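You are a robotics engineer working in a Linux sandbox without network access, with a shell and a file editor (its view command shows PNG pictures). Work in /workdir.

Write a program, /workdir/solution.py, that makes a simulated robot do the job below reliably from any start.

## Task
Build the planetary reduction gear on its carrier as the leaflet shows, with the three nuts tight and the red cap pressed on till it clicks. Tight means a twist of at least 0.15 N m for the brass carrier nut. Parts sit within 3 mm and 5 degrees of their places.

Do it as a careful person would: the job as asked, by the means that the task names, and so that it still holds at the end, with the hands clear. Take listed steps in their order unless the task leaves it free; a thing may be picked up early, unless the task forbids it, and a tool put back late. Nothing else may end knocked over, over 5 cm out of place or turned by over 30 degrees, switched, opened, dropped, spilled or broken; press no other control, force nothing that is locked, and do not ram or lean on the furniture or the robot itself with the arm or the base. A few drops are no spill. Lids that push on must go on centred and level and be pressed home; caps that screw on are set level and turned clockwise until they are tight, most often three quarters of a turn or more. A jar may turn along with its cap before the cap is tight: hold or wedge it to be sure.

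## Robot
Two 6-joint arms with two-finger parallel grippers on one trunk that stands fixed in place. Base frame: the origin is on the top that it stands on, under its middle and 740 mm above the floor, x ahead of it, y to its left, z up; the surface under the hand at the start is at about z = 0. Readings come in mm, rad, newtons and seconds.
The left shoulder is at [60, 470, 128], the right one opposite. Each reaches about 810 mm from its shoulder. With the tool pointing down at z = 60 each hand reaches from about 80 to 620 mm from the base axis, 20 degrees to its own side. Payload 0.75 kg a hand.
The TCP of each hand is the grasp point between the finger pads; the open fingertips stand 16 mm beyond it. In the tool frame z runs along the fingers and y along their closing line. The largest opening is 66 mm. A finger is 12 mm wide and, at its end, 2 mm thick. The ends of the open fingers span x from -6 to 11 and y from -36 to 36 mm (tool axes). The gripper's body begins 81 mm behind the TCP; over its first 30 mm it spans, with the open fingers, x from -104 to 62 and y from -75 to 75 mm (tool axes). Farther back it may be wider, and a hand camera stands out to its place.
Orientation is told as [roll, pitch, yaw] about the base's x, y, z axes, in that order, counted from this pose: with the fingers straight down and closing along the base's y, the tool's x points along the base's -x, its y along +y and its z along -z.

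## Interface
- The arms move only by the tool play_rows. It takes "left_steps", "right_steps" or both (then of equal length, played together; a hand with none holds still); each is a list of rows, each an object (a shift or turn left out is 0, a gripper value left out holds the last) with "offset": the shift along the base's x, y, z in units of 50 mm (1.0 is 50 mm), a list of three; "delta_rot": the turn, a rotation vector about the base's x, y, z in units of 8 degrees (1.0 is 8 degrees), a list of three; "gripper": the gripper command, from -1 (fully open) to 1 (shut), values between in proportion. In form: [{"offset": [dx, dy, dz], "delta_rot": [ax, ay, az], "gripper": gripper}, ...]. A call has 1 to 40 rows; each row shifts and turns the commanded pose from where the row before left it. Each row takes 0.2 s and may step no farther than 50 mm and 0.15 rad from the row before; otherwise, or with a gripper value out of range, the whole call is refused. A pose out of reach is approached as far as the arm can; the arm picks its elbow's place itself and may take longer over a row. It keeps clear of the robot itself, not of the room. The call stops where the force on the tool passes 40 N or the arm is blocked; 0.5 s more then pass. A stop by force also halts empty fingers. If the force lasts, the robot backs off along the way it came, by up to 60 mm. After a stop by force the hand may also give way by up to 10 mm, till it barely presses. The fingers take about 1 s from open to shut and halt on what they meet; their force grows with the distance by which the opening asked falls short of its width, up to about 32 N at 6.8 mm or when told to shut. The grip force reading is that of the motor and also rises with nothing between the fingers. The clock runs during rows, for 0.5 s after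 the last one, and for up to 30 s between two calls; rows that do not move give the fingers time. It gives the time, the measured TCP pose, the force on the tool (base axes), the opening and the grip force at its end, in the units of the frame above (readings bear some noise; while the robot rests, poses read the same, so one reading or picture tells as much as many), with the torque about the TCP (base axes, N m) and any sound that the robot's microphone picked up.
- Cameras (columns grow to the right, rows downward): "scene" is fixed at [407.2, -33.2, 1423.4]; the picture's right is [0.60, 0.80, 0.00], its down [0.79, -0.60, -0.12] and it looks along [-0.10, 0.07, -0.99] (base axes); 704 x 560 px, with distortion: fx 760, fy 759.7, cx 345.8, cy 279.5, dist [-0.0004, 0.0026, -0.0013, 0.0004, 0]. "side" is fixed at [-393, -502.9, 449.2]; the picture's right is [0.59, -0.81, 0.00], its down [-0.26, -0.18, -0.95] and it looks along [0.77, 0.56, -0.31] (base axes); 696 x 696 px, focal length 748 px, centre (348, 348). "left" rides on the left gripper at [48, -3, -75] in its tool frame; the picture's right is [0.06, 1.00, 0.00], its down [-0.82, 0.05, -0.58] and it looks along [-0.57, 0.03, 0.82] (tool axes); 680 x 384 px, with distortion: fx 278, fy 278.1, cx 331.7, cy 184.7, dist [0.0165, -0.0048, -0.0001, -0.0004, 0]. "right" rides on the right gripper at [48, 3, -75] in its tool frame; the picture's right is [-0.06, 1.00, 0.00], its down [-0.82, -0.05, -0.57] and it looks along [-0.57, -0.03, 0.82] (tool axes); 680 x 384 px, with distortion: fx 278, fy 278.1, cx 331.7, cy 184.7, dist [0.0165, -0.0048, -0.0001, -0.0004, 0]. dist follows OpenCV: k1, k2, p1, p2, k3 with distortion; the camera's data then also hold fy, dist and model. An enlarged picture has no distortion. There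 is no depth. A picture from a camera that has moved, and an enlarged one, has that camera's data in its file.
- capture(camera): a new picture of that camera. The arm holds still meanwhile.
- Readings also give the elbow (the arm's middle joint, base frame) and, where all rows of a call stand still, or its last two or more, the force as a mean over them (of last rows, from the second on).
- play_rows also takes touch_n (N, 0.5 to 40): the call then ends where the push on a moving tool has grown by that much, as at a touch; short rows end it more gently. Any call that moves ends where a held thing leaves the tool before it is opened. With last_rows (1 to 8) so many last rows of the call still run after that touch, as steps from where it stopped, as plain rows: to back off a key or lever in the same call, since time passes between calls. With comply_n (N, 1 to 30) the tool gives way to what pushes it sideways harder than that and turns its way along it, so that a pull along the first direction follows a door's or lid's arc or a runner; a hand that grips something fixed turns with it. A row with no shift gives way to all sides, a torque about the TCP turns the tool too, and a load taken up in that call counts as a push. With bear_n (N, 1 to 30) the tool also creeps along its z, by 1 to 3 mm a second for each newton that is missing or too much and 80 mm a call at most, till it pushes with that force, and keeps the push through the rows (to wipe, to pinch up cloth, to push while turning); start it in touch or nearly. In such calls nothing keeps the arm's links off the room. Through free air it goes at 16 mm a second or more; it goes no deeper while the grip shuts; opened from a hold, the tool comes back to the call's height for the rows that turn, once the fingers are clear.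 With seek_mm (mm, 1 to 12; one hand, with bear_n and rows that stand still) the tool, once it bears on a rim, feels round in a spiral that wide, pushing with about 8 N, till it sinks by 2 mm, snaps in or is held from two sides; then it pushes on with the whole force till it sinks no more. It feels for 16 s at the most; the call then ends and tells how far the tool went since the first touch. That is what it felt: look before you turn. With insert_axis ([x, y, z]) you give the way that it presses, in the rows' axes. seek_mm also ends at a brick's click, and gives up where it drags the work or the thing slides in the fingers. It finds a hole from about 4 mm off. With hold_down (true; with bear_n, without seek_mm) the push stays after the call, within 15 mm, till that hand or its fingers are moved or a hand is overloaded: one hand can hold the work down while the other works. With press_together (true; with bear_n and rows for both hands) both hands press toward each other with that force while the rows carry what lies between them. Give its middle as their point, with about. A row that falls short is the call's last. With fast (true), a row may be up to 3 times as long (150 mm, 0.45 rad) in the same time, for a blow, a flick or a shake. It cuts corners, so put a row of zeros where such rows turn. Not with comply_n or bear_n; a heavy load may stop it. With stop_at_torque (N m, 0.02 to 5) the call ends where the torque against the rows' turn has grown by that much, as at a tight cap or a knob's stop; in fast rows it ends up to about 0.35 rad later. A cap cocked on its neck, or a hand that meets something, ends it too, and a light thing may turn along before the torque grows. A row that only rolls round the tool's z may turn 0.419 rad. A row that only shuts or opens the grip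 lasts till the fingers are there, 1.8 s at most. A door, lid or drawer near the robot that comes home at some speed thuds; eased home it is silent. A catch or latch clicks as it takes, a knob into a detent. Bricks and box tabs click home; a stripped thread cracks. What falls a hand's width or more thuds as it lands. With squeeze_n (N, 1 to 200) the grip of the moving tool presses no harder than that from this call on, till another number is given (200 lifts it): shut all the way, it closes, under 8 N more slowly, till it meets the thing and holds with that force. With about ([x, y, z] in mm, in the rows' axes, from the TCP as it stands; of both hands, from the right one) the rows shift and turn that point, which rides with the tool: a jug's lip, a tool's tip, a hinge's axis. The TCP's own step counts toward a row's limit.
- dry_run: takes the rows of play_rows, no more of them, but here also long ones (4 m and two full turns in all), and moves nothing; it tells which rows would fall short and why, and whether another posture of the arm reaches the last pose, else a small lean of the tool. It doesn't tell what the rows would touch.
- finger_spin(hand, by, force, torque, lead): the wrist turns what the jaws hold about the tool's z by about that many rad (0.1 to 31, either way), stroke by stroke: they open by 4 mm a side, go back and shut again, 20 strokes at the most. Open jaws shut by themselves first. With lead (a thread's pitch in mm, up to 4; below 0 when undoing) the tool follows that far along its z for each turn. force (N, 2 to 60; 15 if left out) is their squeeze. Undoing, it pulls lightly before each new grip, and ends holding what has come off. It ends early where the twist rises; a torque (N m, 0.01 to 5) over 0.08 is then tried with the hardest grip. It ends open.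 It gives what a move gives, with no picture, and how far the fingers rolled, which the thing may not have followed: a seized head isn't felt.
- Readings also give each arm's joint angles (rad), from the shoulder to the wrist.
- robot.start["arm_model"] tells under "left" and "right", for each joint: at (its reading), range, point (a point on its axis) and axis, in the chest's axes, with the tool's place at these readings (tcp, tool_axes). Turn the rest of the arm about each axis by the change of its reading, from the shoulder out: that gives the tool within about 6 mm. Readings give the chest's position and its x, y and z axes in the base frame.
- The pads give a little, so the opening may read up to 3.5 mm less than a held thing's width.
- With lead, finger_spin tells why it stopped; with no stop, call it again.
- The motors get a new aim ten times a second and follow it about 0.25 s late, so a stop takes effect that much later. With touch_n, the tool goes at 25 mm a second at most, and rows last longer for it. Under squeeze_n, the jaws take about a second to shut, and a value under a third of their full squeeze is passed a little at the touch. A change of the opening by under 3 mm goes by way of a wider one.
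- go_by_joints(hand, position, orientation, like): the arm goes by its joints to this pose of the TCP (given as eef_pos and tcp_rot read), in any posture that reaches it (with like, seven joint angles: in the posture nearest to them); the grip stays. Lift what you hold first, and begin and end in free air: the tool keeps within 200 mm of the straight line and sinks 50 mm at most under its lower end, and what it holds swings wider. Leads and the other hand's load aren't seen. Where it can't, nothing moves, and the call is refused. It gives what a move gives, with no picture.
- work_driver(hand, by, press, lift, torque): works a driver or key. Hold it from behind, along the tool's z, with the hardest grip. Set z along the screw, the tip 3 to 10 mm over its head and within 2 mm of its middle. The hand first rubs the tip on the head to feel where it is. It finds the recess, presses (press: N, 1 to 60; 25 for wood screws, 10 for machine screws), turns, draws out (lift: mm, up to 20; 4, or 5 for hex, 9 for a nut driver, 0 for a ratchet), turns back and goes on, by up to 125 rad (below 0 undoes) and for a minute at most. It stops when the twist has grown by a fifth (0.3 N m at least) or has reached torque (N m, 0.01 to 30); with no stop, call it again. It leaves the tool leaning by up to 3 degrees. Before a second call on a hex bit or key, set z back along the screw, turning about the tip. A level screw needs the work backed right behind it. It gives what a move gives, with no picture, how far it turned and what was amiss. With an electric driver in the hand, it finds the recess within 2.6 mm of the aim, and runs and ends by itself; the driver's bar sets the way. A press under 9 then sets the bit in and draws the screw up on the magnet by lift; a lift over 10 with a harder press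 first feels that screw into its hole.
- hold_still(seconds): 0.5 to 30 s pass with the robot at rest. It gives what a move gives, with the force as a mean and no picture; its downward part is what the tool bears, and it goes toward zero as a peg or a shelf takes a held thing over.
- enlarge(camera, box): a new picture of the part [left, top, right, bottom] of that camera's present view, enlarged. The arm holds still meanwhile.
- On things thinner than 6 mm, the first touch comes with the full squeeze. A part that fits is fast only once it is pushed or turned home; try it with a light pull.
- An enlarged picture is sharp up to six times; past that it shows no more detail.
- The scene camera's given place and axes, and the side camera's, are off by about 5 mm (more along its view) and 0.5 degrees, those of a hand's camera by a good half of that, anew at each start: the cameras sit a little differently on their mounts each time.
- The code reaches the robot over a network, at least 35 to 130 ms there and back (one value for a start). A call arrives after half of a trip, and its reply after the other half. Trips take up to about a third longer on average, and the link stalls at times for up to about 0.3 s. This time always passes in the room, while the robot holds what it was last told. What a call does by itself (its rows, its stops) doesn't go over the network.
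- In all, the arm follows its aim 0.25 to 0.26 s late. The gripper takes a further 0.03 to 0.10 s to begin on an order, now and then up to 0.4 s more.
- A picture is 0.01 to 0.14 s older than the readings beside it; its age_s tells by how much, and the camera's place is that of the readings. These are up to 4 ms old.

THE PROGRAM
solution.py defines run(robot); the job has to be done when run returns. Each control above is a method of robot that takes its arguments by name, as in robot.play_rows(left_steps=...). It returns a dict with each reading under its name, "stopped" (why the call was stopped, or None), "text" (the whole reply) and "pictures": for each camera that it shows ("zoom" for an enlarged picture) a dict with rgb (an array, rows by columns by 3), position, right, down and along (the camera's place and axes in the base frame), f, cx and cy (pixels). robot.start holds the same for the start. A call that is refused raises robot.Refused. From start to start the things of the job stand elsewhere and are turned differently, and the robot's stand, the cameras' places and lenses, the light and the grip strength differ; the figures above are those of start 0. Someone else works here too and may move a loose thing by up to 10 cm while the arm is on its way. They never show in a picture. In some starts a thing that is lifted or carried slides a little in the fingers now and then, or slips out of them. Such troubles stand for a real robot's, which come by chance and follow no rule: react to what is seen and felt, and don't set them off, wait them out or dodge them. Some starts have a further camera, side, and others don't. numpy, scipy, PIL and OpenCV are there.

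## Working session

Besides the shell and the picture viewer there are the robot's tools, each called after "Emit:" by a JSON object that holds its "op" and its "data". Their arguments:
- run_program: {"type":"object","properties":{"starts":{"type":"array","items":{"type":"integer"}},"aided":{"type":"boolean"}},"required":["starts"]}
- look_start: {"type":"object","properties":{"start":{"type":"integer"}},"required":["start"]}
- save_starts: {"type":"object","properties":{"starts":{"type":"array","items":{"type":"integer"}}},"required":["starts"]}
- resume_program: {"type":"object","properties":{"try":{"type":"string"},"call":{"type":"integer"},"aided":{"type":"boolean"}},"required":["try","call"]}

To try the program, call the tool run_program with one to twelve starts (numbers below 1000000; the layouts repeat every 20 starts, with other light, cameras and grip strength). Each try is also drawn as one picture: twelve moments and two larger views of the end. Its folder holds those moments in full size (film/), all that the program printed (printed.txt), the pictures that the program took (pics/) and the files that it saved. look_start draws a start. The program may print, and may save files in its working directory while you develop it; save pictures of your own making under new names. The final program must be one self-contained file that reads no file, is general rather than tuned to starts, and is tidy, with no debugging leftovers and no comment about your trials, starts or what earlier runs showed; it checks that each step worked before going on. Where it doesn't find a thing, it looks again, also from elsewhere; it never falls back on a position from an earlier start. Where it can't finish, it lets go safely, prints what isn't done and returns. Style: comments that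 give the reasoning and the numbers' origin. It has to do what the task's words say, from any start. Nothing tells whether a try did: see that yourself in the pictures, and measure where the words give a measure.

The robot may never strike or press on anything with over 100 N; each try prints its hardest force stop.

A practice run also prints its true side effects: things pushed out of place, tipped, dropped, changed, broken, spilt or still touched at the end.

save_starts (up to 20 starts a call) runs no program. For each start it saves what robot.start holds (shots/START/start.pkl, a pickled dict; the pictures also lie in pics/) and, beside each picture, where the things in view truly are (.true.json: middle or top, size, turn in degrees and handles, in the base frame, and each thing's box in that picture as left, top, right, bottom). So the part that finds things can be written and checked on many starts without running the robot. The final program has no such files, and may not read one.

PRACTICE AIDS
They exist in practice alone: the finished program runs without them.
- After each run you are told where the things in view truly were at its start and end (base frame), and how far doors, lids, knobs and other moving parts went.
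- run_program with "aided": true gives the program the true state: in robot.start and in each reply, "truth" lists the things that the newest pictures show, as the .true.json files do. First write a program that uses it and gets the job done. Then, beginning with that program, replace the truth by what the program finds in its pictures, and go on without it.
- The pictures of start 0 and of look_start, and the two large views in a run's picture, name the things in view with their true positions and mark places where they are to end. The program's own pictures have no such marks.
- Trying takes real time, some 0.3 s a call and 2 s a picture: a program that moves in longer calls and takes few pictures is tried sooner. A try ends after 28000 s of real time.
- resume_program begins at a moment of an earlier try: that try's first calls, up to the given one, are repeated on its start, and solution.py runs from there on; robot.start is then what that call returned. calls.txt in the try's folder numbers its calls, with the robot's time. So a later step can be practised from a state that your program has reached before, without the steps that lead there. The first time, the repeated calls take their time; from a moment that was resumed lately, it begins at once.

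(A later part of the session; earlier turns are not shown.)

```bash
cd /workdir; cat src/i_work.py src/j_job.py
```

```text
# --------------------------------------------------------------------------------------------
# Handwork: taking, setting down, fitting, tightening and pressing, each with its check
# --------------------------------------------------------------------------------------------

def on_axis(view, kind, T, height=0.2, tilt=0.005):
    """Fits a part that sits on a pin, stud or shaft at about T."""
    doubt = spread((0.6, 0.6, height), (tilt, tilt, 0.1))
    fits = [view.fit(kind.shape, inv(view.T) @ spun, doubt, 5 + 30 * tilt) for spun in spins(kind, T)]
    return Sighting(kind, view, max(fits, key=lambda fit: fit.score))


def look_at_carrier(bench, arm, centre, size):
    """A picture that is placed by the carrier in it, and what takes the true frame to the arm's own.
    The gears that show in it are measured anew, as fitting one part may turn the others."""
    view = look(arm, centre, size)
    hide(view, bench, arm, CARRIER)
    fit = view.fit(CARRIER, inv(view.T) @ bench.carrier, spread(0.6, 0.0015), 4)
    drift = view.T @ fit.T @ inv(bench.carrier) if fit.score > 0.3 else np.eye(4)
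    DEV.note('  carrier', 'v%d' % view.n, fit.score, fit.share, step_between(bench.carrier, view.T @ fit.T) * (1, 1, 1, 57, 57, 57)); DEV.mark(view, 'carrier', view.T @ fit.T, '%.2f' % fit.score)  #dev
    view.T = inv(drift) @ view.T
    DEV.anchor(view)  #dev
    for gear in bench.seated(SUN, PLANET) if not bench.seated(ANNULUS) else []:
        hide(view, bench, arm, gear)
        seen = on_axis(view, gear.kind, gear.T)
        DEV.note('  gear', gear.kind.name, seen.score, seen.share, step_between(gear.T, seen.T) * (1, 1, 1, 57, 57, 57))  #dev
        if seen.score > 0.45 and seen.share > 0.3:
            gear.T = pose((*seen.T[:2, 3], gear.T[2, 3]), about_z(heading(seen.T[:, 0])))
            DEV.mark(view, gear.kind.name, gear.T)  #dev
    hide(view, bench, arm)
    return view, drift


def held_fit(view, arm):
    """The best account of the part in the fingers, and its merit. It may have slid or swung between
    them, but not across them; what matches far from its last place is more likely the background."""
    kind, fits = arm.held, []
    for swing in (0, 0.25, -0.25, 0.5, -0.5):
        from_tips = pose(R=about_y(swing)) @ pose(-TIP) @ arm.hold
        doubt = spread((2.5, 1, 2.5), (0.03, 0.1, 0.03), from_tips) + spread(0, (0, 0, 0.1))
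        spun = spins(kind, inv(arm.mount) @ pose(TIP) @ from_tips, True)
        slides = [(*view.slide(kind.shape, T, 7 * view.f / T[2, 3], 3), T) for T in spun]
        starts = [shifted(view, T, shift) for _, shift, T in sorted(slides, key=lambda slide: -slide[0])[:3]]
        for T in [view.fit(kind.shape, T, doubt, 8).T for T in starts] + [spun[len(spun) // 2]]:
            fit = view.fit(kind.shape, T, doubt, 4)
            shift = apply(arm.mount @ fit.T, kind.middle) - apply(pose(TIP) @ from_tips, kind.middle)
            fits.append((fit.quality - 0.2 * abs(swing) - 0.012 * np.linalg.norm(shift * (1, 2.5, 1)), fit))
        merit, fit = max(fits, key=lambda found: found[0])
        if merit > 0.5:
            break
    return merit, fit


def check_hold(bench, arm):
    """Measures how the part sits in the fingers."""
    kind = arm.held
    if not arm.has_it:
        raise Setback(f'the {kind.name} is not in the fingers')
    view = look(arm, apply(arm.tool() @ arm.hold, kind.middle), 26 + max(2 * kind.radius, kind.height))
    hide(view, bench)
    if kind is CAP:
        view.keep_red()
    merit, fit = held_fit(view, arm)
    DEV.note('  hold', 'v%d' % view.n, kind.name, fit.score, fit.weakest, merit, step_between(arm.hold, arm.mount @ fit.T) * (1, 1, 1, 57, 57, 57)); DEV.mark(view, kind.name, view.T @ fit.T, 'hold %.2f' % fit.score)  #dev
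    if merit > 0.18:
        arm.hold = arm.mount @ fit.T


def pick_up(bench, part, arm, G, hold):
    """Takes a loose part, if a last look finds it much as it was planned."""
    kind = part.kind
    with bench.trying(G):
        bench.travel(arm, lookout(bench, part, G), WIDEST)
    view = look(arm, part.middle, 40 + max(2 * kind.radius, kind.height))
    bench.parts.remove(part)
    hide(view, bench)
    seen = identify(bench, view, [kind], part.middle, expected=part.T)
    if seen is None or seen.quality < 0.55:
        seen = identify(bench, view, [kind] + rivals(kind), part.middle, expected=part.T)
    if seen is None or seen.kind is not kind or bench.is_mirage(seen):
        bench.lost.append((kind, part.middle))
        raise Setback(f'the {kind.name} is no longer where it was')
    part = bench.enter(kind, seen.T)

    def change(other, other_hold):
        step, alike = step_between(G, other), other_hold[:3, 2] @ hold[:3, 2] > 0.995
        return 8 * step[3:] @ step[3:] if alike and np.linalg.norm(step[3:]) < 0.45 and np.linalg.norm(step[:3]) < 25 else np.inf

    cost, grasp = best_grasp(bench, [part], [arm], change)
    if grasp is None:
        raise Setback(f'the {kind.name} lies otherwise than it seemed')
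    G, hold, opening = grasp[2:]
    DEV.note('grasp', arm.side, kind.name, cost, opening, 'tilt', math.acos(-G[2, 2]) / DEG, 'slant', math.atan2(hold[0, 2], -hold[2, 2]) / DEG, arm.solve(G))  #dev
    above = moved(G, upward(G) * (arm.tool()[2, 3] - G[2, 3] - 5) / upward(G)[2])
    with bench.trying(G):
        arm.move(above, 15, opening=opening)
        arm.move(moved(G, 8 * upward(G)), 12)
        arm.settle(G, 1.2, 2)
        arm.grip(0)
        DEV.note('  shut', arm.width, arm.miss(G))  #dev
        if arm.width < 3:
            bench.misses.append(part)
        if not -6 < arm.width - kind.span(hold) < 4:
            raise Setback(f'the fingers did not close on the {kind.name}')
    bench.parts.remove(part)
    if kind in PEGGED and abs(part.T[2, 3] - PEG_TOP) < 3:
        bench.pegs.append(Ring(part.T, 0, 0.72 * kind.radius, BOARD_TOP - PEG_TOP, 0))
    # Closing centres the part between the fingers, whatever the arm's own error is.
    error = inv(arm.tool()) @ G
    arm.held, arm.hold = kind, moved(error, -apply(error, TIP)[1] * Y) @ hold
    arm.bear(kind.weight)
    arm.move(moved(arm.tool(), 16 * upward(G)), 8)


def let_go(bench, arm, opening=None):
    """Opens the fingers, no wider than they have to, and rises clear."""
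    arm.relax()
    arm.grip(opening or (arm.held.span(arm.hold) if arm.held else arm.width) + 6)
    arm.held = None
    rise(bench, arm)


def rise(bench, arm):
    G = arm.tool()
    top = raised(G, DISC_TOP + 54 if bench.over_carrier(G[:3, 3], 25) else 54)
    if top[2, 3] > G[2, 3] + 1:
        arm.move(moved(G, (top[2, 3] - G[2, 3]) / upward(G)[2] * upward(G)), 12)


def set_down(bench, arm, T, level):
    """Leaves the part on a clear spot, for another grasp or the other hand."""
    kind = arm.held
    G, lift = placing(kind, T, arm.hold, level + 0.5)
    with bench.trying(G):
        bench.travel(arm, moved(G, (lift + 14) * Z))
        check_hold(bench, arm)
        axis = arm.tool()[:3, :3] @ arm.hold[:3, 2]
        T = pose(T[:3, 3], align(axis, T[:3, 2]) @ arm.tool()[:3, :3] @ arm.hold[:3, :3])
        planned, (G, lift) = G, placing(kind, T, arm.hold, level + 0.5)
        if np.linalg.norm(step_between(planned, G)[3:]) > 0.2:
            raise Setback(f'the {kind.name} has swung in the fingers')
        arm.move(moved(G, (lift + 5) * Z), 8)
        arm.move(moved(G, (lift or -1.2) * Z), 4, free=False)
        DEV.note('set down', arm.side, T[:3, 3], T[:3, 2], lift, arm.miss(G))  #dev
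        if arm.miss(G)[2] > lift + 3:
            raise Setback(f'something is under the {kind.name}')
    bench.enter(kind, moved(T, arm.miss(G) * (1, 1, 0)))
    let_go(bench, arm)


def wiggle(arm, G, size):
    """Two small circles, with a twist to and fro that lets teeth and holes find each other."""
    T, path = G @ arm.hold, []
    for angle in np.linspace(0, 4 * np.pi, 17)[1:]:
        reach = size * min(angle / np.pi, (4 * np.pi - angle) / 1.5, 1)
        twist = 1.3 * reach / arm.held.radius * math.sin(1.5 * angle) * (arm.held in (PLANET, ANNULUS, COVER))
        path.append(arm.solve(moved(T, polar(reach, angle)) @ pose(R=about_z(twist)) @ inv(arm.hold)))
    arm.follow(path, free=False)


def lower(arm, G, catches, lift):
    """Lets the part down in stages that end just past each place where it may catch. The arm
    gives by 1 mm to the newton, so a part that catches is only touched. Tells whether it got down."""
    end = lift or -1.2
    stages = [height - 3.5 for height in catches]
    stages += list(np.linspace(stages[-1], end, int((stages[-1] - end) / 12) + 2)[1:])
    for stage in stages:
        for size in (0, 2, 3, 4):
            if size:
                wiggle(arm, moved(G, (arm.miss(G)[2] - 3.5) * Z), size)
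            arm.move(moved(G, stage * Z), 5, free=False)
            DEV.note('  stage', stage, size, arm.miss(moved(G, stage * Z)))  #dev
            if arm.miss(G)[2] < max(stage, 0) + 2:
                break
        else:
            return False
    return True


def insert(bench, arm, seat, T):
    """Brings the part in the hand into its seat and lets go."""
    kind, catch = seat.kind, seat.catches[0]
    planned = T @ inv(arm.hold)
    bench.travel(arm, moved(planned, (catch + 11) * Z))
    for listener in bench.arms:
        listener.heard = ''
    DEV.note('insert', arm.side, kind.name, 'tilt', math.acos(-planned[2, 2]) / DEG, arm.q, arm.miss(moved(planned, (catch + 11) * Z)))  #dev
    for _ in range(3):
        check_hold(bench, arm)
        _, drift = look_at_carrier(bench, arm, (bench.carrier[:3, 3] + T[:3, 3]) / 2 + 20 * Z, 120)
        T = min(seat.poses(bench), key=lambda other: np.linalg.norm(step_between(planned @ arm.hold, other)[3:]))
        G, lift = placing(kind, drift @ T, arm.hold, seat.floor)
        if np.linalg.norm(step_between(planned, G)[3:]) > 0.25 or not np.isfinite(arm.strain(G)):
            raise Setback(f'the {kind.name} has turned in the fingers')
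        arm.settle(moved(G, (catch + 3.5) * Z), 0.7)
        home = lower(arm, G, seat.catches, lift)
        if home and kind in (SUN, PLANET, ANNULUS, COVER):  # these can tip in the fingers if they catch
            check_hold(bench, arm)
            off = step_between(drift @ T, arm.tool() @ arm.hold)
            home = off[2] + np.hypot(*off[3:5]) * kind.radius / 2 < 3.5
            DEV.note('  home', home, off * (1, 1, 1, 57, 57, 57))  #dev
        if home:
            return T
        arm.move(moved(G, (catch + 11) * Z), 6)
    bench.spurned.append(planned)
    raise Setback(f'the {kind.name} does not go into its place')


def over_seat(bench, arm, seat, T):
    """What a picture shows of a part that should be at T, or has stuck above it."""
    kind = seat.kind
    view, _ = look_at_carrier(bench, arm, apply(T, kind.middle), 80 + 1.3 * kind.radius)
    if kind is CAP:
        view.keep_red()
    found = [on_axis(view, kind, T, 2, 0.03)]
    if found[0].score < 0.55:
        found += [on_axis(view, kind, moved(T, height * Z), 2, 0.12) for height in np.arange(3, seat.catches[0] + 5, 4)]
    seen = max(found, key=lambda s: s.score - 0.12 * (s is not found[0]))
    DEV.note('confirm', 'v%d' % view.n, kind.name, seen.score, seen.share, len(found), step_between(T, seen.T) * (1, 1, 1, 57, 57, 57)); DEV.mark(view, kind.name, seen.T, 'seated %.2f' % seen.score)  #dev
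    return seen


def confirm(bench, arm, seat, T):
    """Enters a part that has left the fingers over its seat: as seated only if it is seen to be.
    A doubt is settled by a second look from another side."""
    def stuck(seen):
        off = step_between(T, seen.T)
        return off[2] > 3 or np.hypot(*off[3:5]) > 6 * DEG

    kind, seen = seat.kind, over_seat(bench, arm, seat, T)
    if seen.score < 0.45 or stuck(seen):
        yaw = heading(arm.tool()[:3, :3] @ -X)
        aside = vantage(bench, bench.fitter, seen.middle, 170, (yaw + 1.5, yaw - 1.5, yaw + 3))
        if aside is not None:
            part = bench.enter(kind, seen.T)
            bench.travel(bench.fitter, aside, WIDEST)
            bench.parts.remove(part)
            seen = max(seen, over_seat(bench, bench.fitter, seat, T), key=lambda s: s.score)
    if seen.score < 0.33:
        bench.lost.append((kind, T[:3, 3]))
        raise Setback(f'the {kind.name} is not in its place')
    if stuck(seen):
        bench.enter(kind, seen.T)
        raise Setback(f'the {kind.name} has stuck on its way down')
    seen = on_axis(seen.view, kind, T)
    return bench.enter(kind, pose((*seen.T[:2, 3], T[2, 3]), about_z(heading(seen.T[:, 0]))), seat)


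LEAD = 1.25 / (2 * np.pi)  # of the studs' thread, in mm to the rad
NUT_SEAT = 28.5            # the cover's top face, over the disc
TWIST = 0.22               # N m: well over the 0.15 that is asked, and less than makes the fingers walk off
NUT_OPENING = 33.0         # the fingers turn back clear of the nut, and of the shaft beside it
WRIST = 2.75               # how far the last joint is turned either way; it ends at 3.05


def stroke(arm, T, motion, *arguments):
    """Turns the nut at T by a motion of the arm. Gives its new pose, and whether the twist rose."""
    start, met = arm.q[5], False
    try:
        motion(*arguments, stop_at_torque=TWIST)
    except Setback as setback:
        met = 'torque' in str(setback)
        if not met:
            raise
    turned = arm.q[5] - start
    DEV.note('  stroke', T[2, 3] - DISC_TOP, turned, met, arm.reply[arm.side + '_wrist_torque'], arm.width, arm.miss(T))  #dev
    return pose(T[:3, 3] - turned * LEAD * Z, about_z(-turned) @ T[:3, :3]), met


def start_thread(arm, T):
    """A first turn with a light push, while the nut is still held level. Gives its new pose."""
    T = pose(T[:3, 3], about_z(heading((arm.tool() @ arm.hold)[:, 0])))
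    with contextlib.suppress(Setback):  # it may have caught all the same, so it must not be lifted
        arm.bear(-2)
        arm.follow([arm.q], free=False)
        T, _ = stroke(arm, T, arm.roll, WRIST - arm.q[5], 0)
    return T


def take_nut(arm, nut, point, spin):
    """Sets the open fingers round a nut, with this point of the tool on its axis and the wrist near
    spin. Their tips stay 3 mm over the cover's hub."""
    turns = [about_z(heading(nut.T[:, 0]) + k * 60 * DEG) @ DOWN for k in range(6)]
    G = min((pose(nut.T[:3, 3] + 12.5 * Z - R @ point, R) for R in turns), key=lambda G: abs(arm.solve(G)[5] - spin))
    if abs(arm.solve(G)[5] - arm.q[5]) > 0.05 or arm.width < NUT_OPENING - 3:
        arm.roll(arm.solve(G)[5] - arm.q[5], NUT_OPENING)
    if np.linalg.norm(arm.miss(G) * (1, 1, 0.6)) > 1.2:
        arm.settle(G, 1.3, 2)


def see_nut(bench, arm, nut):
    """Measures a nut on its stud. Counting the turns tells its height better, unless it has slipped."""
    view = look(arm, nut.middle, 48)
    hide(view, bench, but=nut)
    for height in nut.T[2, 3], *(DISC_TOP + np.linspace(NUT_SEAT, THREAD_START, 4)):
        seen = on_axis(view, NUT, pose((*nut.T[:2, 3], height), nut.T[:3, :3]), 1, 0.01)
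        DEV.note('  nut', 'v%d' % view.n, seen.score, apply(inv(bench.carrier), seen.T[:3, 3]), nut.T[2, 3] - DISC_TOP); DEV.mark(view, 'nut', seen.T, '%.2f' % seen.score)  #dev
        if seen.score > 0.5:
            slipped = abs(seen.T[2, 3] - nut.T[2, 3]) > 0.9
            nut.T = pose((*seen.T[:2, 3], (seen if slipped else nut).T[2, 3]), about_z(heading(seen.T[:, 0])))
            return


def tighten(bench, nut):
    """Spins a nut down by the wrist alone till it nears the cover, then twists it slowly. It is
    tight when it sits on the cover and a fresh grip meets the full twist almost at once."""
    arm, seat, met = bench.fitter, DISC_TOP + NUT_SEAT, False
    if np.linalg.norm(arm.miss(nut.T)[:2]) > 5:
        above = [raised(pose(nut.T[:3, 3], about_z(yaw) @ DOWN), DISC_TOP + 62) for yaw in range(6)]
        bench.travel(arm, min(above, key=lambda G: abs(arm.solve(G)[5])), NUT_OPENING)
    for _ in range(20):
        free = (nut.T[2, 3] - seat - 0.2) / LEAD
        if free > 1 and not met:
            take_nut(arm, nut, TIP * Z, 0.35 - WRIST)
            nut.T, met = stroke(arm, nut.T, arm.roll, min(free, WRIST - arm.q[5]), 0)
            continue
        arm.relax()
        take_nut(arm, nut, TIP, min(arm.q[5], 0.5))
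        see_nut(bench, arm, nut)
        if nut.T[2, 3] > DISC_TOP + THREAD_START - 1.5:
            nut.seat = None
            raise Setback('the nut has not caught on the thread')
        met = False
        if nut.T[2, 3] < seat + 1.3:
            take_nut(arm, nut, TIP, arm.q[5])
            arm.grip(0)
            if arm.width < NUT.width - 6:
                nut.seat = None
                raise Setback('the nut is not on its stud')
            start = arm.q[5]
            nut.T, met = stroke(arm, nut.T, arm.twist, 1.6)
            nut.T[2, 3] = max(nut.T[2, 3], seat)
            if met and arm.q[5] - start < 0.7:
                return let_go(bench, arm, NUT_OPENING)
    raise Setback('the nut does not get tight')


def press_home(bench, cap):
    """Presses on the cap with shut fingers, a little harder each time, till it clicks."""
    arm, solids = bench.fitter, bench.solids(without=cap)
    top = apply(cap.T, CAP.height * Z)
    poses = [pose(top - R @ TIP, R) for R in (about_z(k * 30 * DEG) @ DOWN for k in range(12))]
    G = min(poses, key=lambda G: effort(bench, arm, G) + crowding(solids, G, 0) + abs(arm.solve(G)[5] - arm.q[5]))
    bench.travel(arm, moved(G, 14 * Z))
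    arm.grip(0)
    arm.settle(moved(G, 3 * Z), 1.5, 2)
    arm.move(moved(G, -1.5 * Z), 4, free=False)
    touch = arm.solve(G)
    for force in (8, 14, 19, 24, 29):  # it clicks at about 14 N
        arm.bear(-force)
        arm.follow([touch] * 2, free=False)
        DEV.note('  press', force, arm.miss(G), arm.reply[arm.side + '_contact_force'], arm.heard)  #dev
        if clicked(bench):
            break
    arm.relax()
    rise(bench, arm)
    if not clicked(bench):
        cap.seat = None
        raise Setback('the cap has not clicked')


def clicked(bench):
    return any(sound in arm.heard for arm in bench.arms for sound in ('snap', 'click'))


# --------------------------------------------------------------------------------------------
# The job, step by step as on the leaflet
# --------------------------------------------------------------------------------------------

def recover(bench):
    """After a setback: gets the hand clear, and finds what has fallen or been moved."""
    arm = bench.active
    if arm.held and not arm.has_it:
        bench.lost.append((arm.held, apply(arm.tool(), TIP)))
        arm.held = None
    if arm.held:
        arm.bear(arm.held.weight)
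        rise(bench, arm)
    else:
        let_go(bench, arm)
    while bench.lost and not arm.held:
        kind, near = bench.lost.pop()
        search(bench, kind, near)


def persist(bench, step, *arguments, tries=6):
    """Does a step, and after each setback tries it again."""
    for attempt in range(tries):
        try:
            if attempt:
                recover(bench)
            return step(bench, *arguments)
        except Setback as setback:
            print(f'Setback: {setback}')
            DEV.note('SETBACK', setback)  #dev
            last = setback
    raise Trouble(last)


def fit_part(bench, seat):
    """Brings a part to its seat, by way of as many spots as it needs."""
    kind, arm = seat.kind, bench.active
    for _ in range(6):
        if not arm.held:
            if not any(part.kind is kind and not part.seat for part in bench.parts):
                search(bench, kind)
            part, arm, G, hold = plan(bench, seat)
            pick_up(bench, part, arm, G, hold)
        _, put = best_put(bench, arm, seat, arm.hold, clear_spots(bench, arm, kind))
        if put is None:
            raise Trouble(f'there is nowhere to put the {kind.name}')
        T, level = put
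        if level is not None:
            set_down(bench, arm, T, level)
            continue
        try:
            T = insert(bench, arm, seat, T)
        except Setback:
            # A part that slips out right over its seat may well have slid home.
            if arm.has_it or np.linalg.norm(((arm.tool() @ arm.hold) - T)[:2, 3]) > 5:
                raise
            arm.held = None
        else:
            if kind is NUT:
                T = start_thread(arm, T)
        let_go(bench, arm, NUT_OPENING if kind is NUT else None)
        return confirm(bench, arm, seat, T)
    raise Setback(f'the {kind.name} cannot be turned upright')


def do_step(bench, seat):
    """One part of the leaflet, from wherever an earlier try has left it."""
    part = next((part for part in bench.parts if part.seat is seat), None) or fit_part(bench, seat)
    if seat.kind is NUT:
        tighten(bench, part)
    if seat.kind is CAP and not clicked(bench):
        press_home(bench, part)


def view_gears(bench):
    """A free view of all three planets, which the annulus has to meet at once."""
    centre = bench.carrier[:3, 3] + 20 * Z
    arm = bench.fitter
    T = vantage(bench, arm, centre, 190, (0, -0.8, 0.8))
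    if T is not None:
        bench.travel(arm, T, WIDEST)
        look_at_carrier(bench, arm, centre, 135)


def check_kit(bench):
    take_stock(bench, tiles(bench))
    for kind in bench.missing():
        if kind is not SOCKET:
            search(bench, kind)
            break


def build(bench, done):
    for seat in LEAFLET[len(done):]:
        DEV.step(bench, done)  #dev
        if seat.kind is ANNULUS:
            persist(bench, view_gears)
        persist(bench, do_step, seat, tries=10)
        done.append(seat)


def clear_hands(bench):
    """Puts down whatever is still held, and takes both arms out of the way."""
    arm = bench.active
    if arm.held:
        seat = Seat(arm.held, (0, 0, 0), 0, ())
        _, put = best_put(bench, arm, seat, arm.hold, clear_spots(bench, arm, arm.held), False)
        if put:
            set_down(bench, arm, *put)
    for arm in bench.arms:
        bench.park(arm)


def run(robot):
    robot = DEV.begin(robot)  #dev
    bench, done = Bench([Arm(robot, side) for side in ('left', 'right')]), []
    try:
        persist(bench, get_bearings, tries=2)
        persist(bench, check_kit, tries=3)
        build(bench, done)
        print('The gear is built: the three nuts are tight and the cap has clicked.')
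    except Trouble as trouble:
        print(f'Stopped: {trouble}. Not done: ' + ', '.join(seat.kind.name for seat in LEAFLET[len(done):]))
    try:
        persist(bench, clear_hands, tries=3)
    except Trouble as trouble:
        print(f'The hands are not clear: {trouble}')
    DEV.end()  #dev
```

```bash
cd /workdir; cat src/e_bench.py src/f_look.py src/dev.py
```

```text
# --------------------------------------------------------------------------------------------
# Room to move: the hand is a cloud of points, everything else is made of rings and boxes
# --------------------------------------------------------------------------------------------

def lattice(xs, ys, zs):
    return np.array([(x, y, z) for x in xs for y in ys for z in zs], float)


def finger_points(opening, heights):
    """Points round both fingers at these heights over their tips. They taper to 10 x 1.5 mm."""
    one = np.vstack([lattice(np.linspace(-1.7 - 0.352 * s, 8.4 + 0.189 * s, 3 if s < 20 else 4),
                             opening / 2 + np.array([0.096 * s, 1.5 + 0.479 * min(s, 55)]), [16 - s]) for s in heights])
    return np.array([one, one * (1, -1, 1)])


# The fingers' rail, the camera, the bracket opposite it and the wrist, each with some mm to spare
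BODY = np.vstack([lattice((-34, 0, 30), np.linspace(-82, 82, 9), (-66,)),
                  lattice((40, 54, 68), (-18, 0, 18), (-66, -95)),
                  lattice((-64,), (-36, -12, 12, 36), (-98,)), lattice((-88, -110), (-36, -12, 12, 36), (-104,)),
                  lattice((-126,), (-36, 0, 36), (-135,)), lattice((-45, 45), (-45, 0, 45), (-140, -200))])


@functools.lru_cache(64)
def hand_points(opening):
    return np.vstack([*finger_points(opening, (0, 3, 7, 12, 18, 25, 33, 43, 55, 68)), BODY])


class Ring:
    def __init__(self, T, inner, outer, z0, z1):
        self.back, self.size = inv(T), (inner, outer, z0, z1)
        self.middle, self.span = apply(T, (0, 0, (z0 + z1) / 2)), math.hypot(outer, (z1 - z0) / 2)
        self.top = T[2, 3] + z1

    def distance(self, points):
        P, (inner, outer, z0, z1) = apply(self.back, points), self.size
        r = np.hypot(P[..., 0], P[..., 1])
        side = np.maximum(r - outer, inner - r) if inner else r - outer
        end = np.maximum(P[..., 2] - z1, z0 - P[..., 2])
        return np.where((side > 0) & (end > 0), np.hypot(side, end), np.maximum(side, end))


class Box:
    def __init__(self, T, low, high):
        self.back, self.low, self.high = inv(T), np.array(low, float), np.array(high, float)
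        self.middle, self.span = apply(T, (self.low + self.high) / 2), np.linalg.norm(self.high - self.low) / 2

    def distance(self, points):
        P = apply(self.back, points)
        return np.maximum(P - self.high, self.low - P).max(-1)


def gaps(solids, points):
    """How near each cloud of points comes to each solid: [solid, cloud]."""
    flat = points.reshape(-1, 3)
    low, high = flat.min(0) - 30, flat.max(0) + 30
    near = [s for s in solids if (s.middle + s.span > low).all() and (s.middle - s.span < high).all()]
    return np.array([s.distance(points).min(-1) for s in near] + [np.full(points.shape[:-2], 30.0)])


class Part:
    def __init__(self, kind, T, seat=None):
        self.kind, self.T, self.seat = kind, T, seat  # seat is None while it is loose

    @property
    def middle(self):
        return apply(self.T, self.kind.middle)

    def solids(self):
        return [Ring(self.T, *size) for size in self.kind.rings]


class Bench:
    """What stands where. The carrier is fixed to the kit's board, so its pose places the rest."""
    BOARD = np.array([(-85.0, -369.5), (213.0, 369.0)])  # opposite corners in the carrier's axes
    LABEL = np.array([(-81.0, 206.0), (-62.0, 355.0)])   # the same for the label that is stuck on it

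    def __init__(self, arms):
        self.arms, self.active, self.carrier = arms, arms[0], None
        self.parts, self.sockets, self.pegs = [], [], []
        self.lost = []     # kinds of parts that have gone, and from where
        self.spurned = []  # poses of the tool in which something failed
        self.misses = []   # parts that seemed to be there when the fingers shut on nothing

    @property
    def ground(self):
        """The carrier's axes, down on the table."""
        return self.carrier @ pose(-DISC_TOP * Z)

    @property
    def fitter(self):
        """The arm that is nearer to the carrier."""
        return min(self.arms, key=lambda arm: np.linalg.norm(arm.shoulder - self.carrier[:3, 3]))

    def past_edge(self, point, corners=BOARD):
        """How far (mm) a point lies outside the board."""
        p = apply(inv(self.ground), point)[:2]
        return np.r_[corners[0] - p, p - corners[1]].max()

    def over_carrier(self, point, margin=0):
        return np.linalg.norm((point - self.carrier[:3, 3])[:2]) < 66 + margin

    def within(self, point):
        """Whether a part could lie here: round the board, but not behind the leaflet."""
        x, y, _ = apply(inv(self.ground), point)
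        return self.past_edge(point) < 250 and not (x > 255 and abs(y) < 215)

    def levels(self, point, margin):
        """The heights of the surfaces within this margin of a point."""
        outside = self.past_edge(point)
        board = outside < margin and not self.over_carrier(point, -margin)
        found = [0.0] * int(outside > -margin) + [BOARD_TOP] * int(board)
        if self.over_carrier(point, margin):
            rings = self.posts() + [ring for part in self.seated() for ring in part.solids()]
            tops = [ring.top for ring in rings if ring.distance(np.r_[point[:2], ring.top]) < margin]
            for top in sorted(tops + [DISC_TOP]):
                found += [top] * int(not found or top > found[-1] + 3)
        return found

    def enter(self, kind, T, seat=None):
        part = Part(kind, T, seat)
        (self.sockets if kind is SOCKET else self.parts).append(part)
        return part

    def seated(self, *kinds):
        return [part for part in self.parts if part.seat and (part.kind in kinds or not kinds)]

    def missing(self):
        return [kind for kind, count in KIT.items() if sum(p.kind is kind for p in self.parts + self.sockets) < count]

    @contextlib.contextmanager
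    def trying(self, G):
        """After a setback, later plans shy away from this pose of the tool."""
        try:
            yield
        except Setback:
            self.spurned.append(G)
            raise

    def is_mirage(self, part):
        """Whether the fingers have twice shut on nothing where it seems to be."""
        return sum(miss.kind is part.kind and np.linalg.norm(miss.middle - part.middle) < 8 for miss in self.misses) > 1

    def posts(self):
        """The carrier's shaft, and its three posts with their studs."""
        return [Ring(self.carrier, 0, 7, 0, 48.4)] + [Ring(self.carrier @ pose(stud), 0, radius, 0, top)
                                                     for stud in STUDS for radius, top in ((7.5, 19.6), (4, 42.4))]

    def furniture(self):
        """The table, the board and the carrier; the leaflet, which leans back by 30 degrees; the wall."""
        ground = self.ground
        return [Box(np.eye(4), (-500, -1500, -50), (1500, 1500, 0)),
                Box(ground, (*self.BOARD[0], 0), (*self.BOARD[1], BOARD_TOP)),
                Box(ground, (-60, -60, 0), (60, 60, 21.5)), Box(ground, (-69, -42, 0), (69, 42, 19)),
                Box(ground, (-42, -69, 0), (42, 69, 19)), Ring(self.carrier, 0, 65.8, -20, 0), *self.posts(),
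                Box(ground @ pose(247 * X, about_y(30 * DEG)), (0, -225, 0), (100, 225, 305)),
                Box(ground, (420, -1500, 0), (1000, 1500, 1000))]

    def solids(self, arm=None, without=None):
        """All that is in the way, but for one part; given an arm, also the other arm's hand."""
        found = [Ring(np.eye(4), 0, 55, 0, 130), Ring(np.eye(4), 0, 25, 0, 500)]  # the pole between the arms
        for other in self.arms:
            base = pose(other.shoulder * (1, 1, 0))
            found += [Ring(base, 0, 106, 0, 8), Ring(base, 0, 70, 0, 150), Ring(base, 0, 60, 150, 430)]
            if arm not in (None, other):
                found.append(Ring(other.tool(), 0, 130, -300, 20))
        for part in self.parts + self.sockets:
            if part is not without:
                found += part.solids()
        return found + self.pegs + (self.furniture() if self.carrier is not None else [])

    def route(self, arm, goal, opening):
        """Joint readings that rise, cross as low as is safe, and come down to the goal."""
        points = hand_points(max(opening or 0, arm.width))
        if arm.held:
            points = np.vstack([points, apply(arm.hold, arm.held.points)])
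        berth = Ring(pose(arm.shoulder * (1, 1, 0)), 0, 130, 0, 85)  # well outside what the robot shuns
        solids, last, routes = self.solids(arm) + [berth], arm.solve(goal), []
        for height in (58, 78, 100, 125, 160, 210):  # no loose part stands higher than 48 mm
            ends = []
            for T, q in ((arm.tool(), arm.q), (goal, last)):
                rise = height - apply(T, points)[:, 2].min()
                if rise > 1:
                    T = moved(T, rise * Z)
                    for _ in range(30):  # the arm reaches less far higher up
                        if arm.solve(T)[2] < 0.38:
                            T = moved(T, 4 * unit((arm.shoulder - T[:3, 3]) * (1, 1, 0)))
                    q = arm.solve(T)
                ends.append(q)
            across = np.array([apply(arm.tool(ends[0] + share * (ends[1] - ends[0])), points) for share in np.linspace(0, 1, 25)])
            routes.append((min(gaps(solids, across).min(), across[..., 2].min() - 45), ends))
            if routes[-1][0] > 8:
                break
        room, ends = max(routes, key=lambda route: route[0])
        if room < 8: DEV.note('tight route', room)  #dev
        legs = ((arm.q, ends[0], True, 22), (ends[0], ends[1], False, 32 if arm.held else 46), (ends[1], last, True, 20))
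        return [q for leg in legs if np.abs(leg[0] - leg[1]).max() > 1e-4 for q in arm.leg(*leg)] or [last]

    def permits(self, arm, goal, *onward):
        """Whether the robot lets the arm go to a goal, and on from there, with 5 mm to spare."""
        if not arm.near_base(goal[:3, 3]):
            return True
        inward = 5 * unit((arm.shoulder - goal[:3, 3]) * (1, 1, 0))
        path = self.route(arm, moved(goal, inward), WIDEST)[::-4][::-1]
        return arm.would_follow(path + [arm.solve(moved(T, inward)) for T in onward])

    def travel(self, arm, goal, opening=None):
        """Only one arm at a time works over the board."""
        for other in self.arms:
            if other is not arm:
                self.park(other)
        self.active = arm
        try:
            arm.follow(self.route(arm, goal, opening), opening=opening)
        except Shortfall:  # it has gone round its base, and ended somewhat off
            arm.follow(self.route(arm, goal, opening), opening=opening)

    def park(self, arm):
        side = np.sign(arm.shoulder[1])
        goal = pose((320, 410 * side, 230), about_z(-0.25 * side) @ DOWN)
        if np.linalg.norm(arm.miss(goal)) > 40:
            self.active = arm
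            arm.follow(self.route(arm, goal, None))


# --------------------------------------------------------------------------------------------
# Looking with a hand's camera, and learning from the fingers and the carrier where it truly is
# --------------------------------------------------------------------------------------------

def look(arm, centre, size):
    """The hand camera's picture, enlarged round centre so that it is size (mm) high."""
    T = arm.tool() @ arm.mount
    lens = arm.robot.start['pictures'][arm.side]
    frame = np.array(lens['rgb'].shape[1::-1], float)
    P = apply(inv(T), centre)
    half = frame / 2 * np.clip(lens['f'] * size * np.linalg.norm(P) / P[2] ** 2 / frame[1], 1 / 6, 0.99)
    middle = np.clip(np.array([lens['cx'], lens['cy']]) + lens['f'] * P[:2] / P[2], half, frame - half)
    reply = arm.robot.enlarge(camera=arm.side, box=[float(v) for v in (*(middle - half), *(middle + half))])
    view = View(next(iter(reply['pictures'].values())), T)
    mask_fingers(view, arm.mount, arm.width)
    DEV.view(view, arm)  #dev
    return view


def mask_fingers(view, mount, opening):
    root = lattice((-25, 24), (opening / 2 + 14, opening / 2 + 130), (-40, -52))
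    for points in (*finger_points(opening, (0, 55, 75)), root, root * (1, -1, 1)):
        view.ignore(view.silhouette(apply(inv(mount), points), int(view.f / 200) + 2))


def sighting_pose(arm, target, distance, R):
    """The tool's pose in which the camera has target this far off, 18 degrees from the tool's z:
    the fingertips begin at 27."""
    return pose(target - R @ (arm.mount[:3, 3] + distance * about_y(-18 * DEG) @ Z), R)


def vantage(bench, arm, target, distance, yaws):
    """A clear pose from which the camera looks down on target; None if there is none."""
    across = np.cross(unit((target - arm.shoulder) * (1, 1, 0)), Z)
    solids, points, choices = bench.solids(), hand_points(WIDEST), []
    for yaw in yaws:
        for lean in np.arange(-5, 6) * 0.15:
            T = sighting_pose(arm, target, distance, turn(lean * across) @ about_z(yaw) @ DOWN)
            slant = math.acos(unit((T @ arm.mount)[:3, 3] - target)[2])
            cost = arm.strain(T) + 3 * abs(slant - 0.3) + 0.2 * abs(arm.solve(T)[5] - arm.q[5])
            if np.isfinite(cost) and gaps(solids, apply(T, points)).min() > 15:
                choices.append((cost, T))
    return next((T for _, T in sorted(choices, key=lambda choice: choice[0]) if bench.permits(arm, T)), None)


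def shifted(view, T, pixels):
    return moved(T, np.r_[pixels * T[2, 3] / view.f, 0])


def find_fingers(arm):
    """Their tips' edges, as a Fit of the tool's pose."""
    shape = Shape()
    for side in (-1, 1):
        y = arm.width / 2 - 0.12
        outer, near, far = np.array([(8.4, y + 1.49, 16), (8.34, y, 16), (-1.68, y, 16)]) * (1, side, 1)
        shape.line(outer, near, 3).line(near, far, 14)
        shape.line(outer, outer + 25 * np.array([0.189, 0.479 * side, -1]), 30)
        shape.line(far, far + 25 * np.array([-0.352, 0.096 * side, -1]), 30)
    view = look(arm, apply(arm.tool(), TIP), 0.56 * arm.width + 22)
    view.blind[:] = 0
    T = inv(arm.mount)
    _, shift = view.slide(shape, T, view.f * 0.07, 1 + int(view.f / 500))
    return view.fit(shape, shifted(view, T, shift), spread(4, 0.01), 6)


def find_carrier(view, guess, reach):
    tries, loose = [], spread(10, 0.1)
    yaws, heights = ((0, -0.06, 0.06, -0.12, 0.12), (0, -15, 15)) if reach > 20 else ((0,), (0,))
    for yaw in yaws:
        for height in heights:
            T = inv(view.T) @ guess @ pose(height * Z, about_z(yaw))
            score, shift = view.slide(CARRIER, T, reach * view.f / T[2, 3], 3, 160)
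            tries.append((score, shifted(view, T, shift)))
    tries.sort(key=lambda found: -found[0])
    best = max((view.fit(CARRIER, T, loose, 8) for _, T in tries[:4]), key=lambda fit: fit.score)
    return view.fit(CARRIER, best.T, loose, 3)


def calibrate(arms, sightings, carrier):
    """Least squares over both arms' errors and the carrier's pose, which is level at a known height.

    A sighting is (arm, its joints, a Fit of the carrier), or (arm, None, a Fit of its fingers).
    """
    prior = np.r_[[0.05] * 6, [0.002] * 3, [2.5] * 3, [0.005] * 3]  # how large the errors may be
    for round_ in range(6):
        level = pose((*carrier[:2, 3], DISC_TOP), about_z(heading(carrier[:, 0])))
        x = np.r_[arms[0].errors, arms[1].errors, step_between(level, carrier)]
        A = np.diag(1 / np.r_[prior, prior, 100, 100, 0.1, 0.0003, 0.0003, 0.3] ** 2)
        b = -A @ x
        for arm, q, fit in sightings:
            H, first = np.zeros((6, 36)), 15 * arms.index(arm)
            seen = arm.mount @ fit.T
            H[:, first + 9:first + 15] = carried(fit.T)
            noise = fit.covariance + spread(0.1, 0.0003)
            if q is None:
                miss = step_between(np.eye(4), seen)
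            else:
                joints = carried(seen) @ arm.rates(arm.true_angles(q))
                H[:, first:first + 6] = joints
                H[:, first + 6:first + 9] = (joints * arm.weights(q))[:, [1, 2, 4]]
                H[:, 30:] = -np.eye(6)
                noise = noise + spread(0.15, 0.001, seen)
                miss = step_between(carrier, arm.tool(q) @ seen)
            weight = np.linalg.inv(noise)
            if round_ > 2:  # a sighting that disagrees with the rest counts for less
                weight /= 1 + miss @ weight @ miss / 30
            A += H.T @ weight @ H
            b -= H.T @ weight @ miss
        change = np.linalg.solve(A, b)
        arms[0].errors, arms[1].errors = x[:15] + change[:15], x[15:30] + change[15:30]
        carrier = nudged(carrier, change[30:])
    return carrier


# Views of the carrier that differ enough to tell the joints' errors apart:
# distance, and the tool's yaw, pitch and roll from facing it. The right arm has to lean to see it.
STANCES = {'left': [(330, 0, -0.12, 0), (220, -1.2, 0.1, 0), (260, -2.2, -0.1, 0), (280, -0.3, -0.15, -0.45),
                    (300, 0, -0.35, 0), (280, 0.3, -0.15, 0.45), (230, 1.2, 0.1, 0), (200, 0, 0, 0)],
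           'right': [(360, 0, -0.25, 0), (400, -0.5, -0.6, 0.2), (330, -0.8, -0.3, 0.4), (280, 0, -0.35, 0),
                     (420, 0.3, -0.6, 0), (330, 0.8, -0.3, -0.4), (230, 0, -0.3, 0)]}


def get_bearings(bench):
    """Finds the carrier and takes out the errors of some degrees in the arms' readings."""
    sightings = []
    carrier = pose((280, 100, DISC_TOP))
    for arm in bench.arms[::-1]:
        side = np.sign(arm.shoulder[1])
        for pitch in (0.5, 0.2, 0.7):  # other backgrounds, should the fingers not stand out
            arm.move(pose((320, 410 * side, 250), about_z(-0.4 * side) @ about_y(pitch) @ DOWN), 45, False)
            for opening in (20, WIDEST):
                arm.grip(opening)
                fit = find_fingers(arm)
                DEV.note('fingers', arm.side, fit.score)  #dev
                if fit.score > 0.45:
                    sightings.append((arm, None, fit))
                    calibrate(bench.arms, sightings, carrier)
            if sum(seer is arm for seer, _, _ in sightings) >= 2:
                break

    def sight(arm, guess, stance, reach):
        distance, yaw, pitch, roll = stance
        R = about_z(heading(guess[:3, 3] - arm.shoulder) + yaw) @ turn(roll * X) @ about_y(pitch) @ DOWN
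        T = sighting_pose(arm, guess[:3, 3], distance, R)
        if not np.isfinite(arm.strain(T)):
            return False
        arm.move(T, 45, False)
        view = look(arm, guess[:3, 3], 150 + 2 * reach)
        fit = find_carrier(view, guess, reach)
        DEV.note('carrier', arm.side, fit.score, step_between(guess, view.T @ fit.T) * (1, 1, 1, 57, 57, 57))  #dev
        if fit.score > 0.35:
            sightings.append((arm, arm.q.copy(), fit))
            bench.carrier = calibrate(bench.arms, sightings, guess)
        return fit.score > 0.35

    left = bench.arms[0]
    places = [moved(carrier, (x, y, 0)) for y in (0, 130, -130, 260) for x in (0, 120)]
    if not any(sight(left, place, STANCES['left'][0], 80) for place in places):
        raise Trouble('the carrier was not found')
    for arm, other in (bench.arms, bench.arms[::-1]):
        bench.park(other)
        seen = int(arm is left)
        for stance in STANCES[arm.side][seen:]:
            seen += sight(arm, bench.carrier, stance, 15 if seen else 70)
        if seen < 3:
            raise Trouble(f'the {arm.side} camera could not make out the carrier')
    DEV.note('errors', *(arm.errors[:6] / DEG for arm in bench.arms), bench.carrier[:3, 3], heading(bench.carrier[:, 0]) / DEG)  #dev


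# ---- development only ----
import pickle as _pk, time as _tm
np.set_printoptions(precision=2, suppress=True, linewidth=220)
class _Rec:
    """Wraps the robot and records every call, with pictures."""
    def __init__(s, robot):
        s._r = robot; s.start = robot.start; s.Refused = robot.Refused; s.n = 0; s.tag = ''; s.clock = robot.start['clock']
        s.f = open('log.pkl', 'wb'); s._put('start', {}, robot.start)
    def _put(s, name, kw, r):
        d = {a: b for a, b in r.items() if a != 'pictures'}
        d['pictures'] = {c: {a: (b if a != 'rgb' else cv2.imencode('.jpg', b[..., ::-1], [cv2.IMWRITE_JPEG_QUALITY, 97, cv2.IMWRITE_JPEG_SAMPLING_FACTOR, cv2.IMWRITE_JPEG_SAMPLING_FACTOR_444])[1]) for a, b in p.items()} for c, p in r.get('pictures', {}).items()}
        _pk.dump({'n': s.n, 'call': name, 'kw': kw, 'r': d, 'tag': s.tag, 'wall': _tm.time(), 'cpu': _tm.process_time()}, s.f); s.f.flush()
        s.clock = r.get('clock', s.clock)
    def __getattr__(s, name):
        fn = getattr(s._r, name)
        def call(**kw):
            r = fn(**kw); s.n += 1; s._put(name, kw, r)
            if name == 'dry_run': DEV.note('  dry', r['text'][:150] if 'short' in r['text'] else 'ok')
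            if r.get('stopped'): DEV.note('STOPPED', r['stopped'])
            for l in r.get('text', '').split('\n'):
                if 'heard' in l: DEV.note('SOUND', l[l.index('heard'):][:60])
            return r
        return call
class _Dev:
    robot = None; out = None
    def begin(s, robot):
        s.robot = _Rec(robot); s.out = open('out.txt', 'w', buffering=1); s.meta = open('views.pkl', 'wb'); s.t0 = _tm.time(); return s.robot
    def note(s, *a):
        a = [round(float(x), 2) if isinstance(x, (float, np.floating)) else x for x in a]
        if s.out: print(s.robot.n, *a, file=s.out)
        elif getattr(s, 'loud', 0): print(*a)
    def view(s, view, arm):
        if s.out: view.n = s.robot.n; _pk.dump(('view', view.n, view.T, arm.side, arm.mount, arm.width), s.meta); s.meta.flush()
    def anchor(s, view):
        if s.out: _pk.dump(('anchor', view.n, view.T), s.meta)
    def step(s, bench, done):
        s.note('==== step', len(done), LEAFLET[len(done)].kind.name, 'clock', s.robot.clock, 'wall', round(_tm.time() - s.t0), 'cpu', round(_tm.process_time()))
        s.robot.tag = '%d %s' % (len(done), LEAFLET[len(done)].kind.name)
        P = lambda L: [(p.kind.name, p.T, LEAFLET.index(p.seat) if p.seat else None) for p in L]
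        arms = [{k: v for k, v in a.__dict__.items() if k not in ('robot', 'reply', 'held', 'shunned')} for a in bench.arms]
        _pk.dump(dict(n=s.robot.n, done=len(done), arms=arms, carrier=bench.carrier, parts=P(bench.parts), sockets=P(bench.sockets), pegs=[r.__dict__ for r in bench.pegs], active=bench.arms.index(bench.active)), open('state%02d.pkl' % len(done), 'wb'))
    def restore(s, robot, path):
        st = _pk.load(open(path, 'rb')); K = {k.name: k for k in KIT}; arms = []
        for d in st['arms']:
            a = Arm.__new__(Arm); a.__dict__.update(d); a.robot = robot; a.held = None; a.shunned = Ring(pose(a.shoulder * (1, 1, 0)), 0, 117, -50, 75); arms.append(a)
        b = Bench(arms); b.carrier = st['carrier']; b.active = arms[st['active']]
        for name, T, seated in st['parts'] + st['sockets']: b.enter(K[name], T, None if seated is None or seated is False else LEAFLET[seated])
        for d in st['pegs']: r = Ring.__new__(Ring); r.__dict__.update(d); b.pegs.append(r)
        return b, LEAFLET[:st['done']]
    def end(s):
        s.note('==== end clock', s.robot.clock, 'wall', round(_tm.time() - s.t0), 'cpu', round(_tm.process_time())); print('calls', s.robot.n, 'clock', s.robot.clock, 'wall', round(_tm.time() - s.t0))
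    def mark(s, view, name, T, text=''):
        if s.out: _pk.dump(('mark', view.n, name, inv(view.T) @ T, text), s.meta); s.meta.flush()
    def found(s, view, tag, found):
        d = lambda f: '%s %s t%d q%.2f s%.2f w%.1f' % (f.kind.name, np.round(f.middle, 1), math.acos(np.clip(f.T[2, 2], -1, 1)) / DEG, f.quality, f.score, f.worth)
        rest = [f for f in found[1:] if f.kind is not found[0].kind or abs(f.T[:3, 2] @ found[0].T[:3, 2]) < .9 or f.T[2, 2] * found[0].T[2, 2] < -.5 or abs(f.middle[2] - found[0].middle[2]) > 4]
        s.note(tag, 'v%d' % view.n, ' | '.join(d(f) for f in found[:1] + rest[:1]))
        if found: s.mark(view, found[0].kind.name, found[0].T, '%s %.2f' % (tag, found[0].quality))
DEV = _Dev()
```

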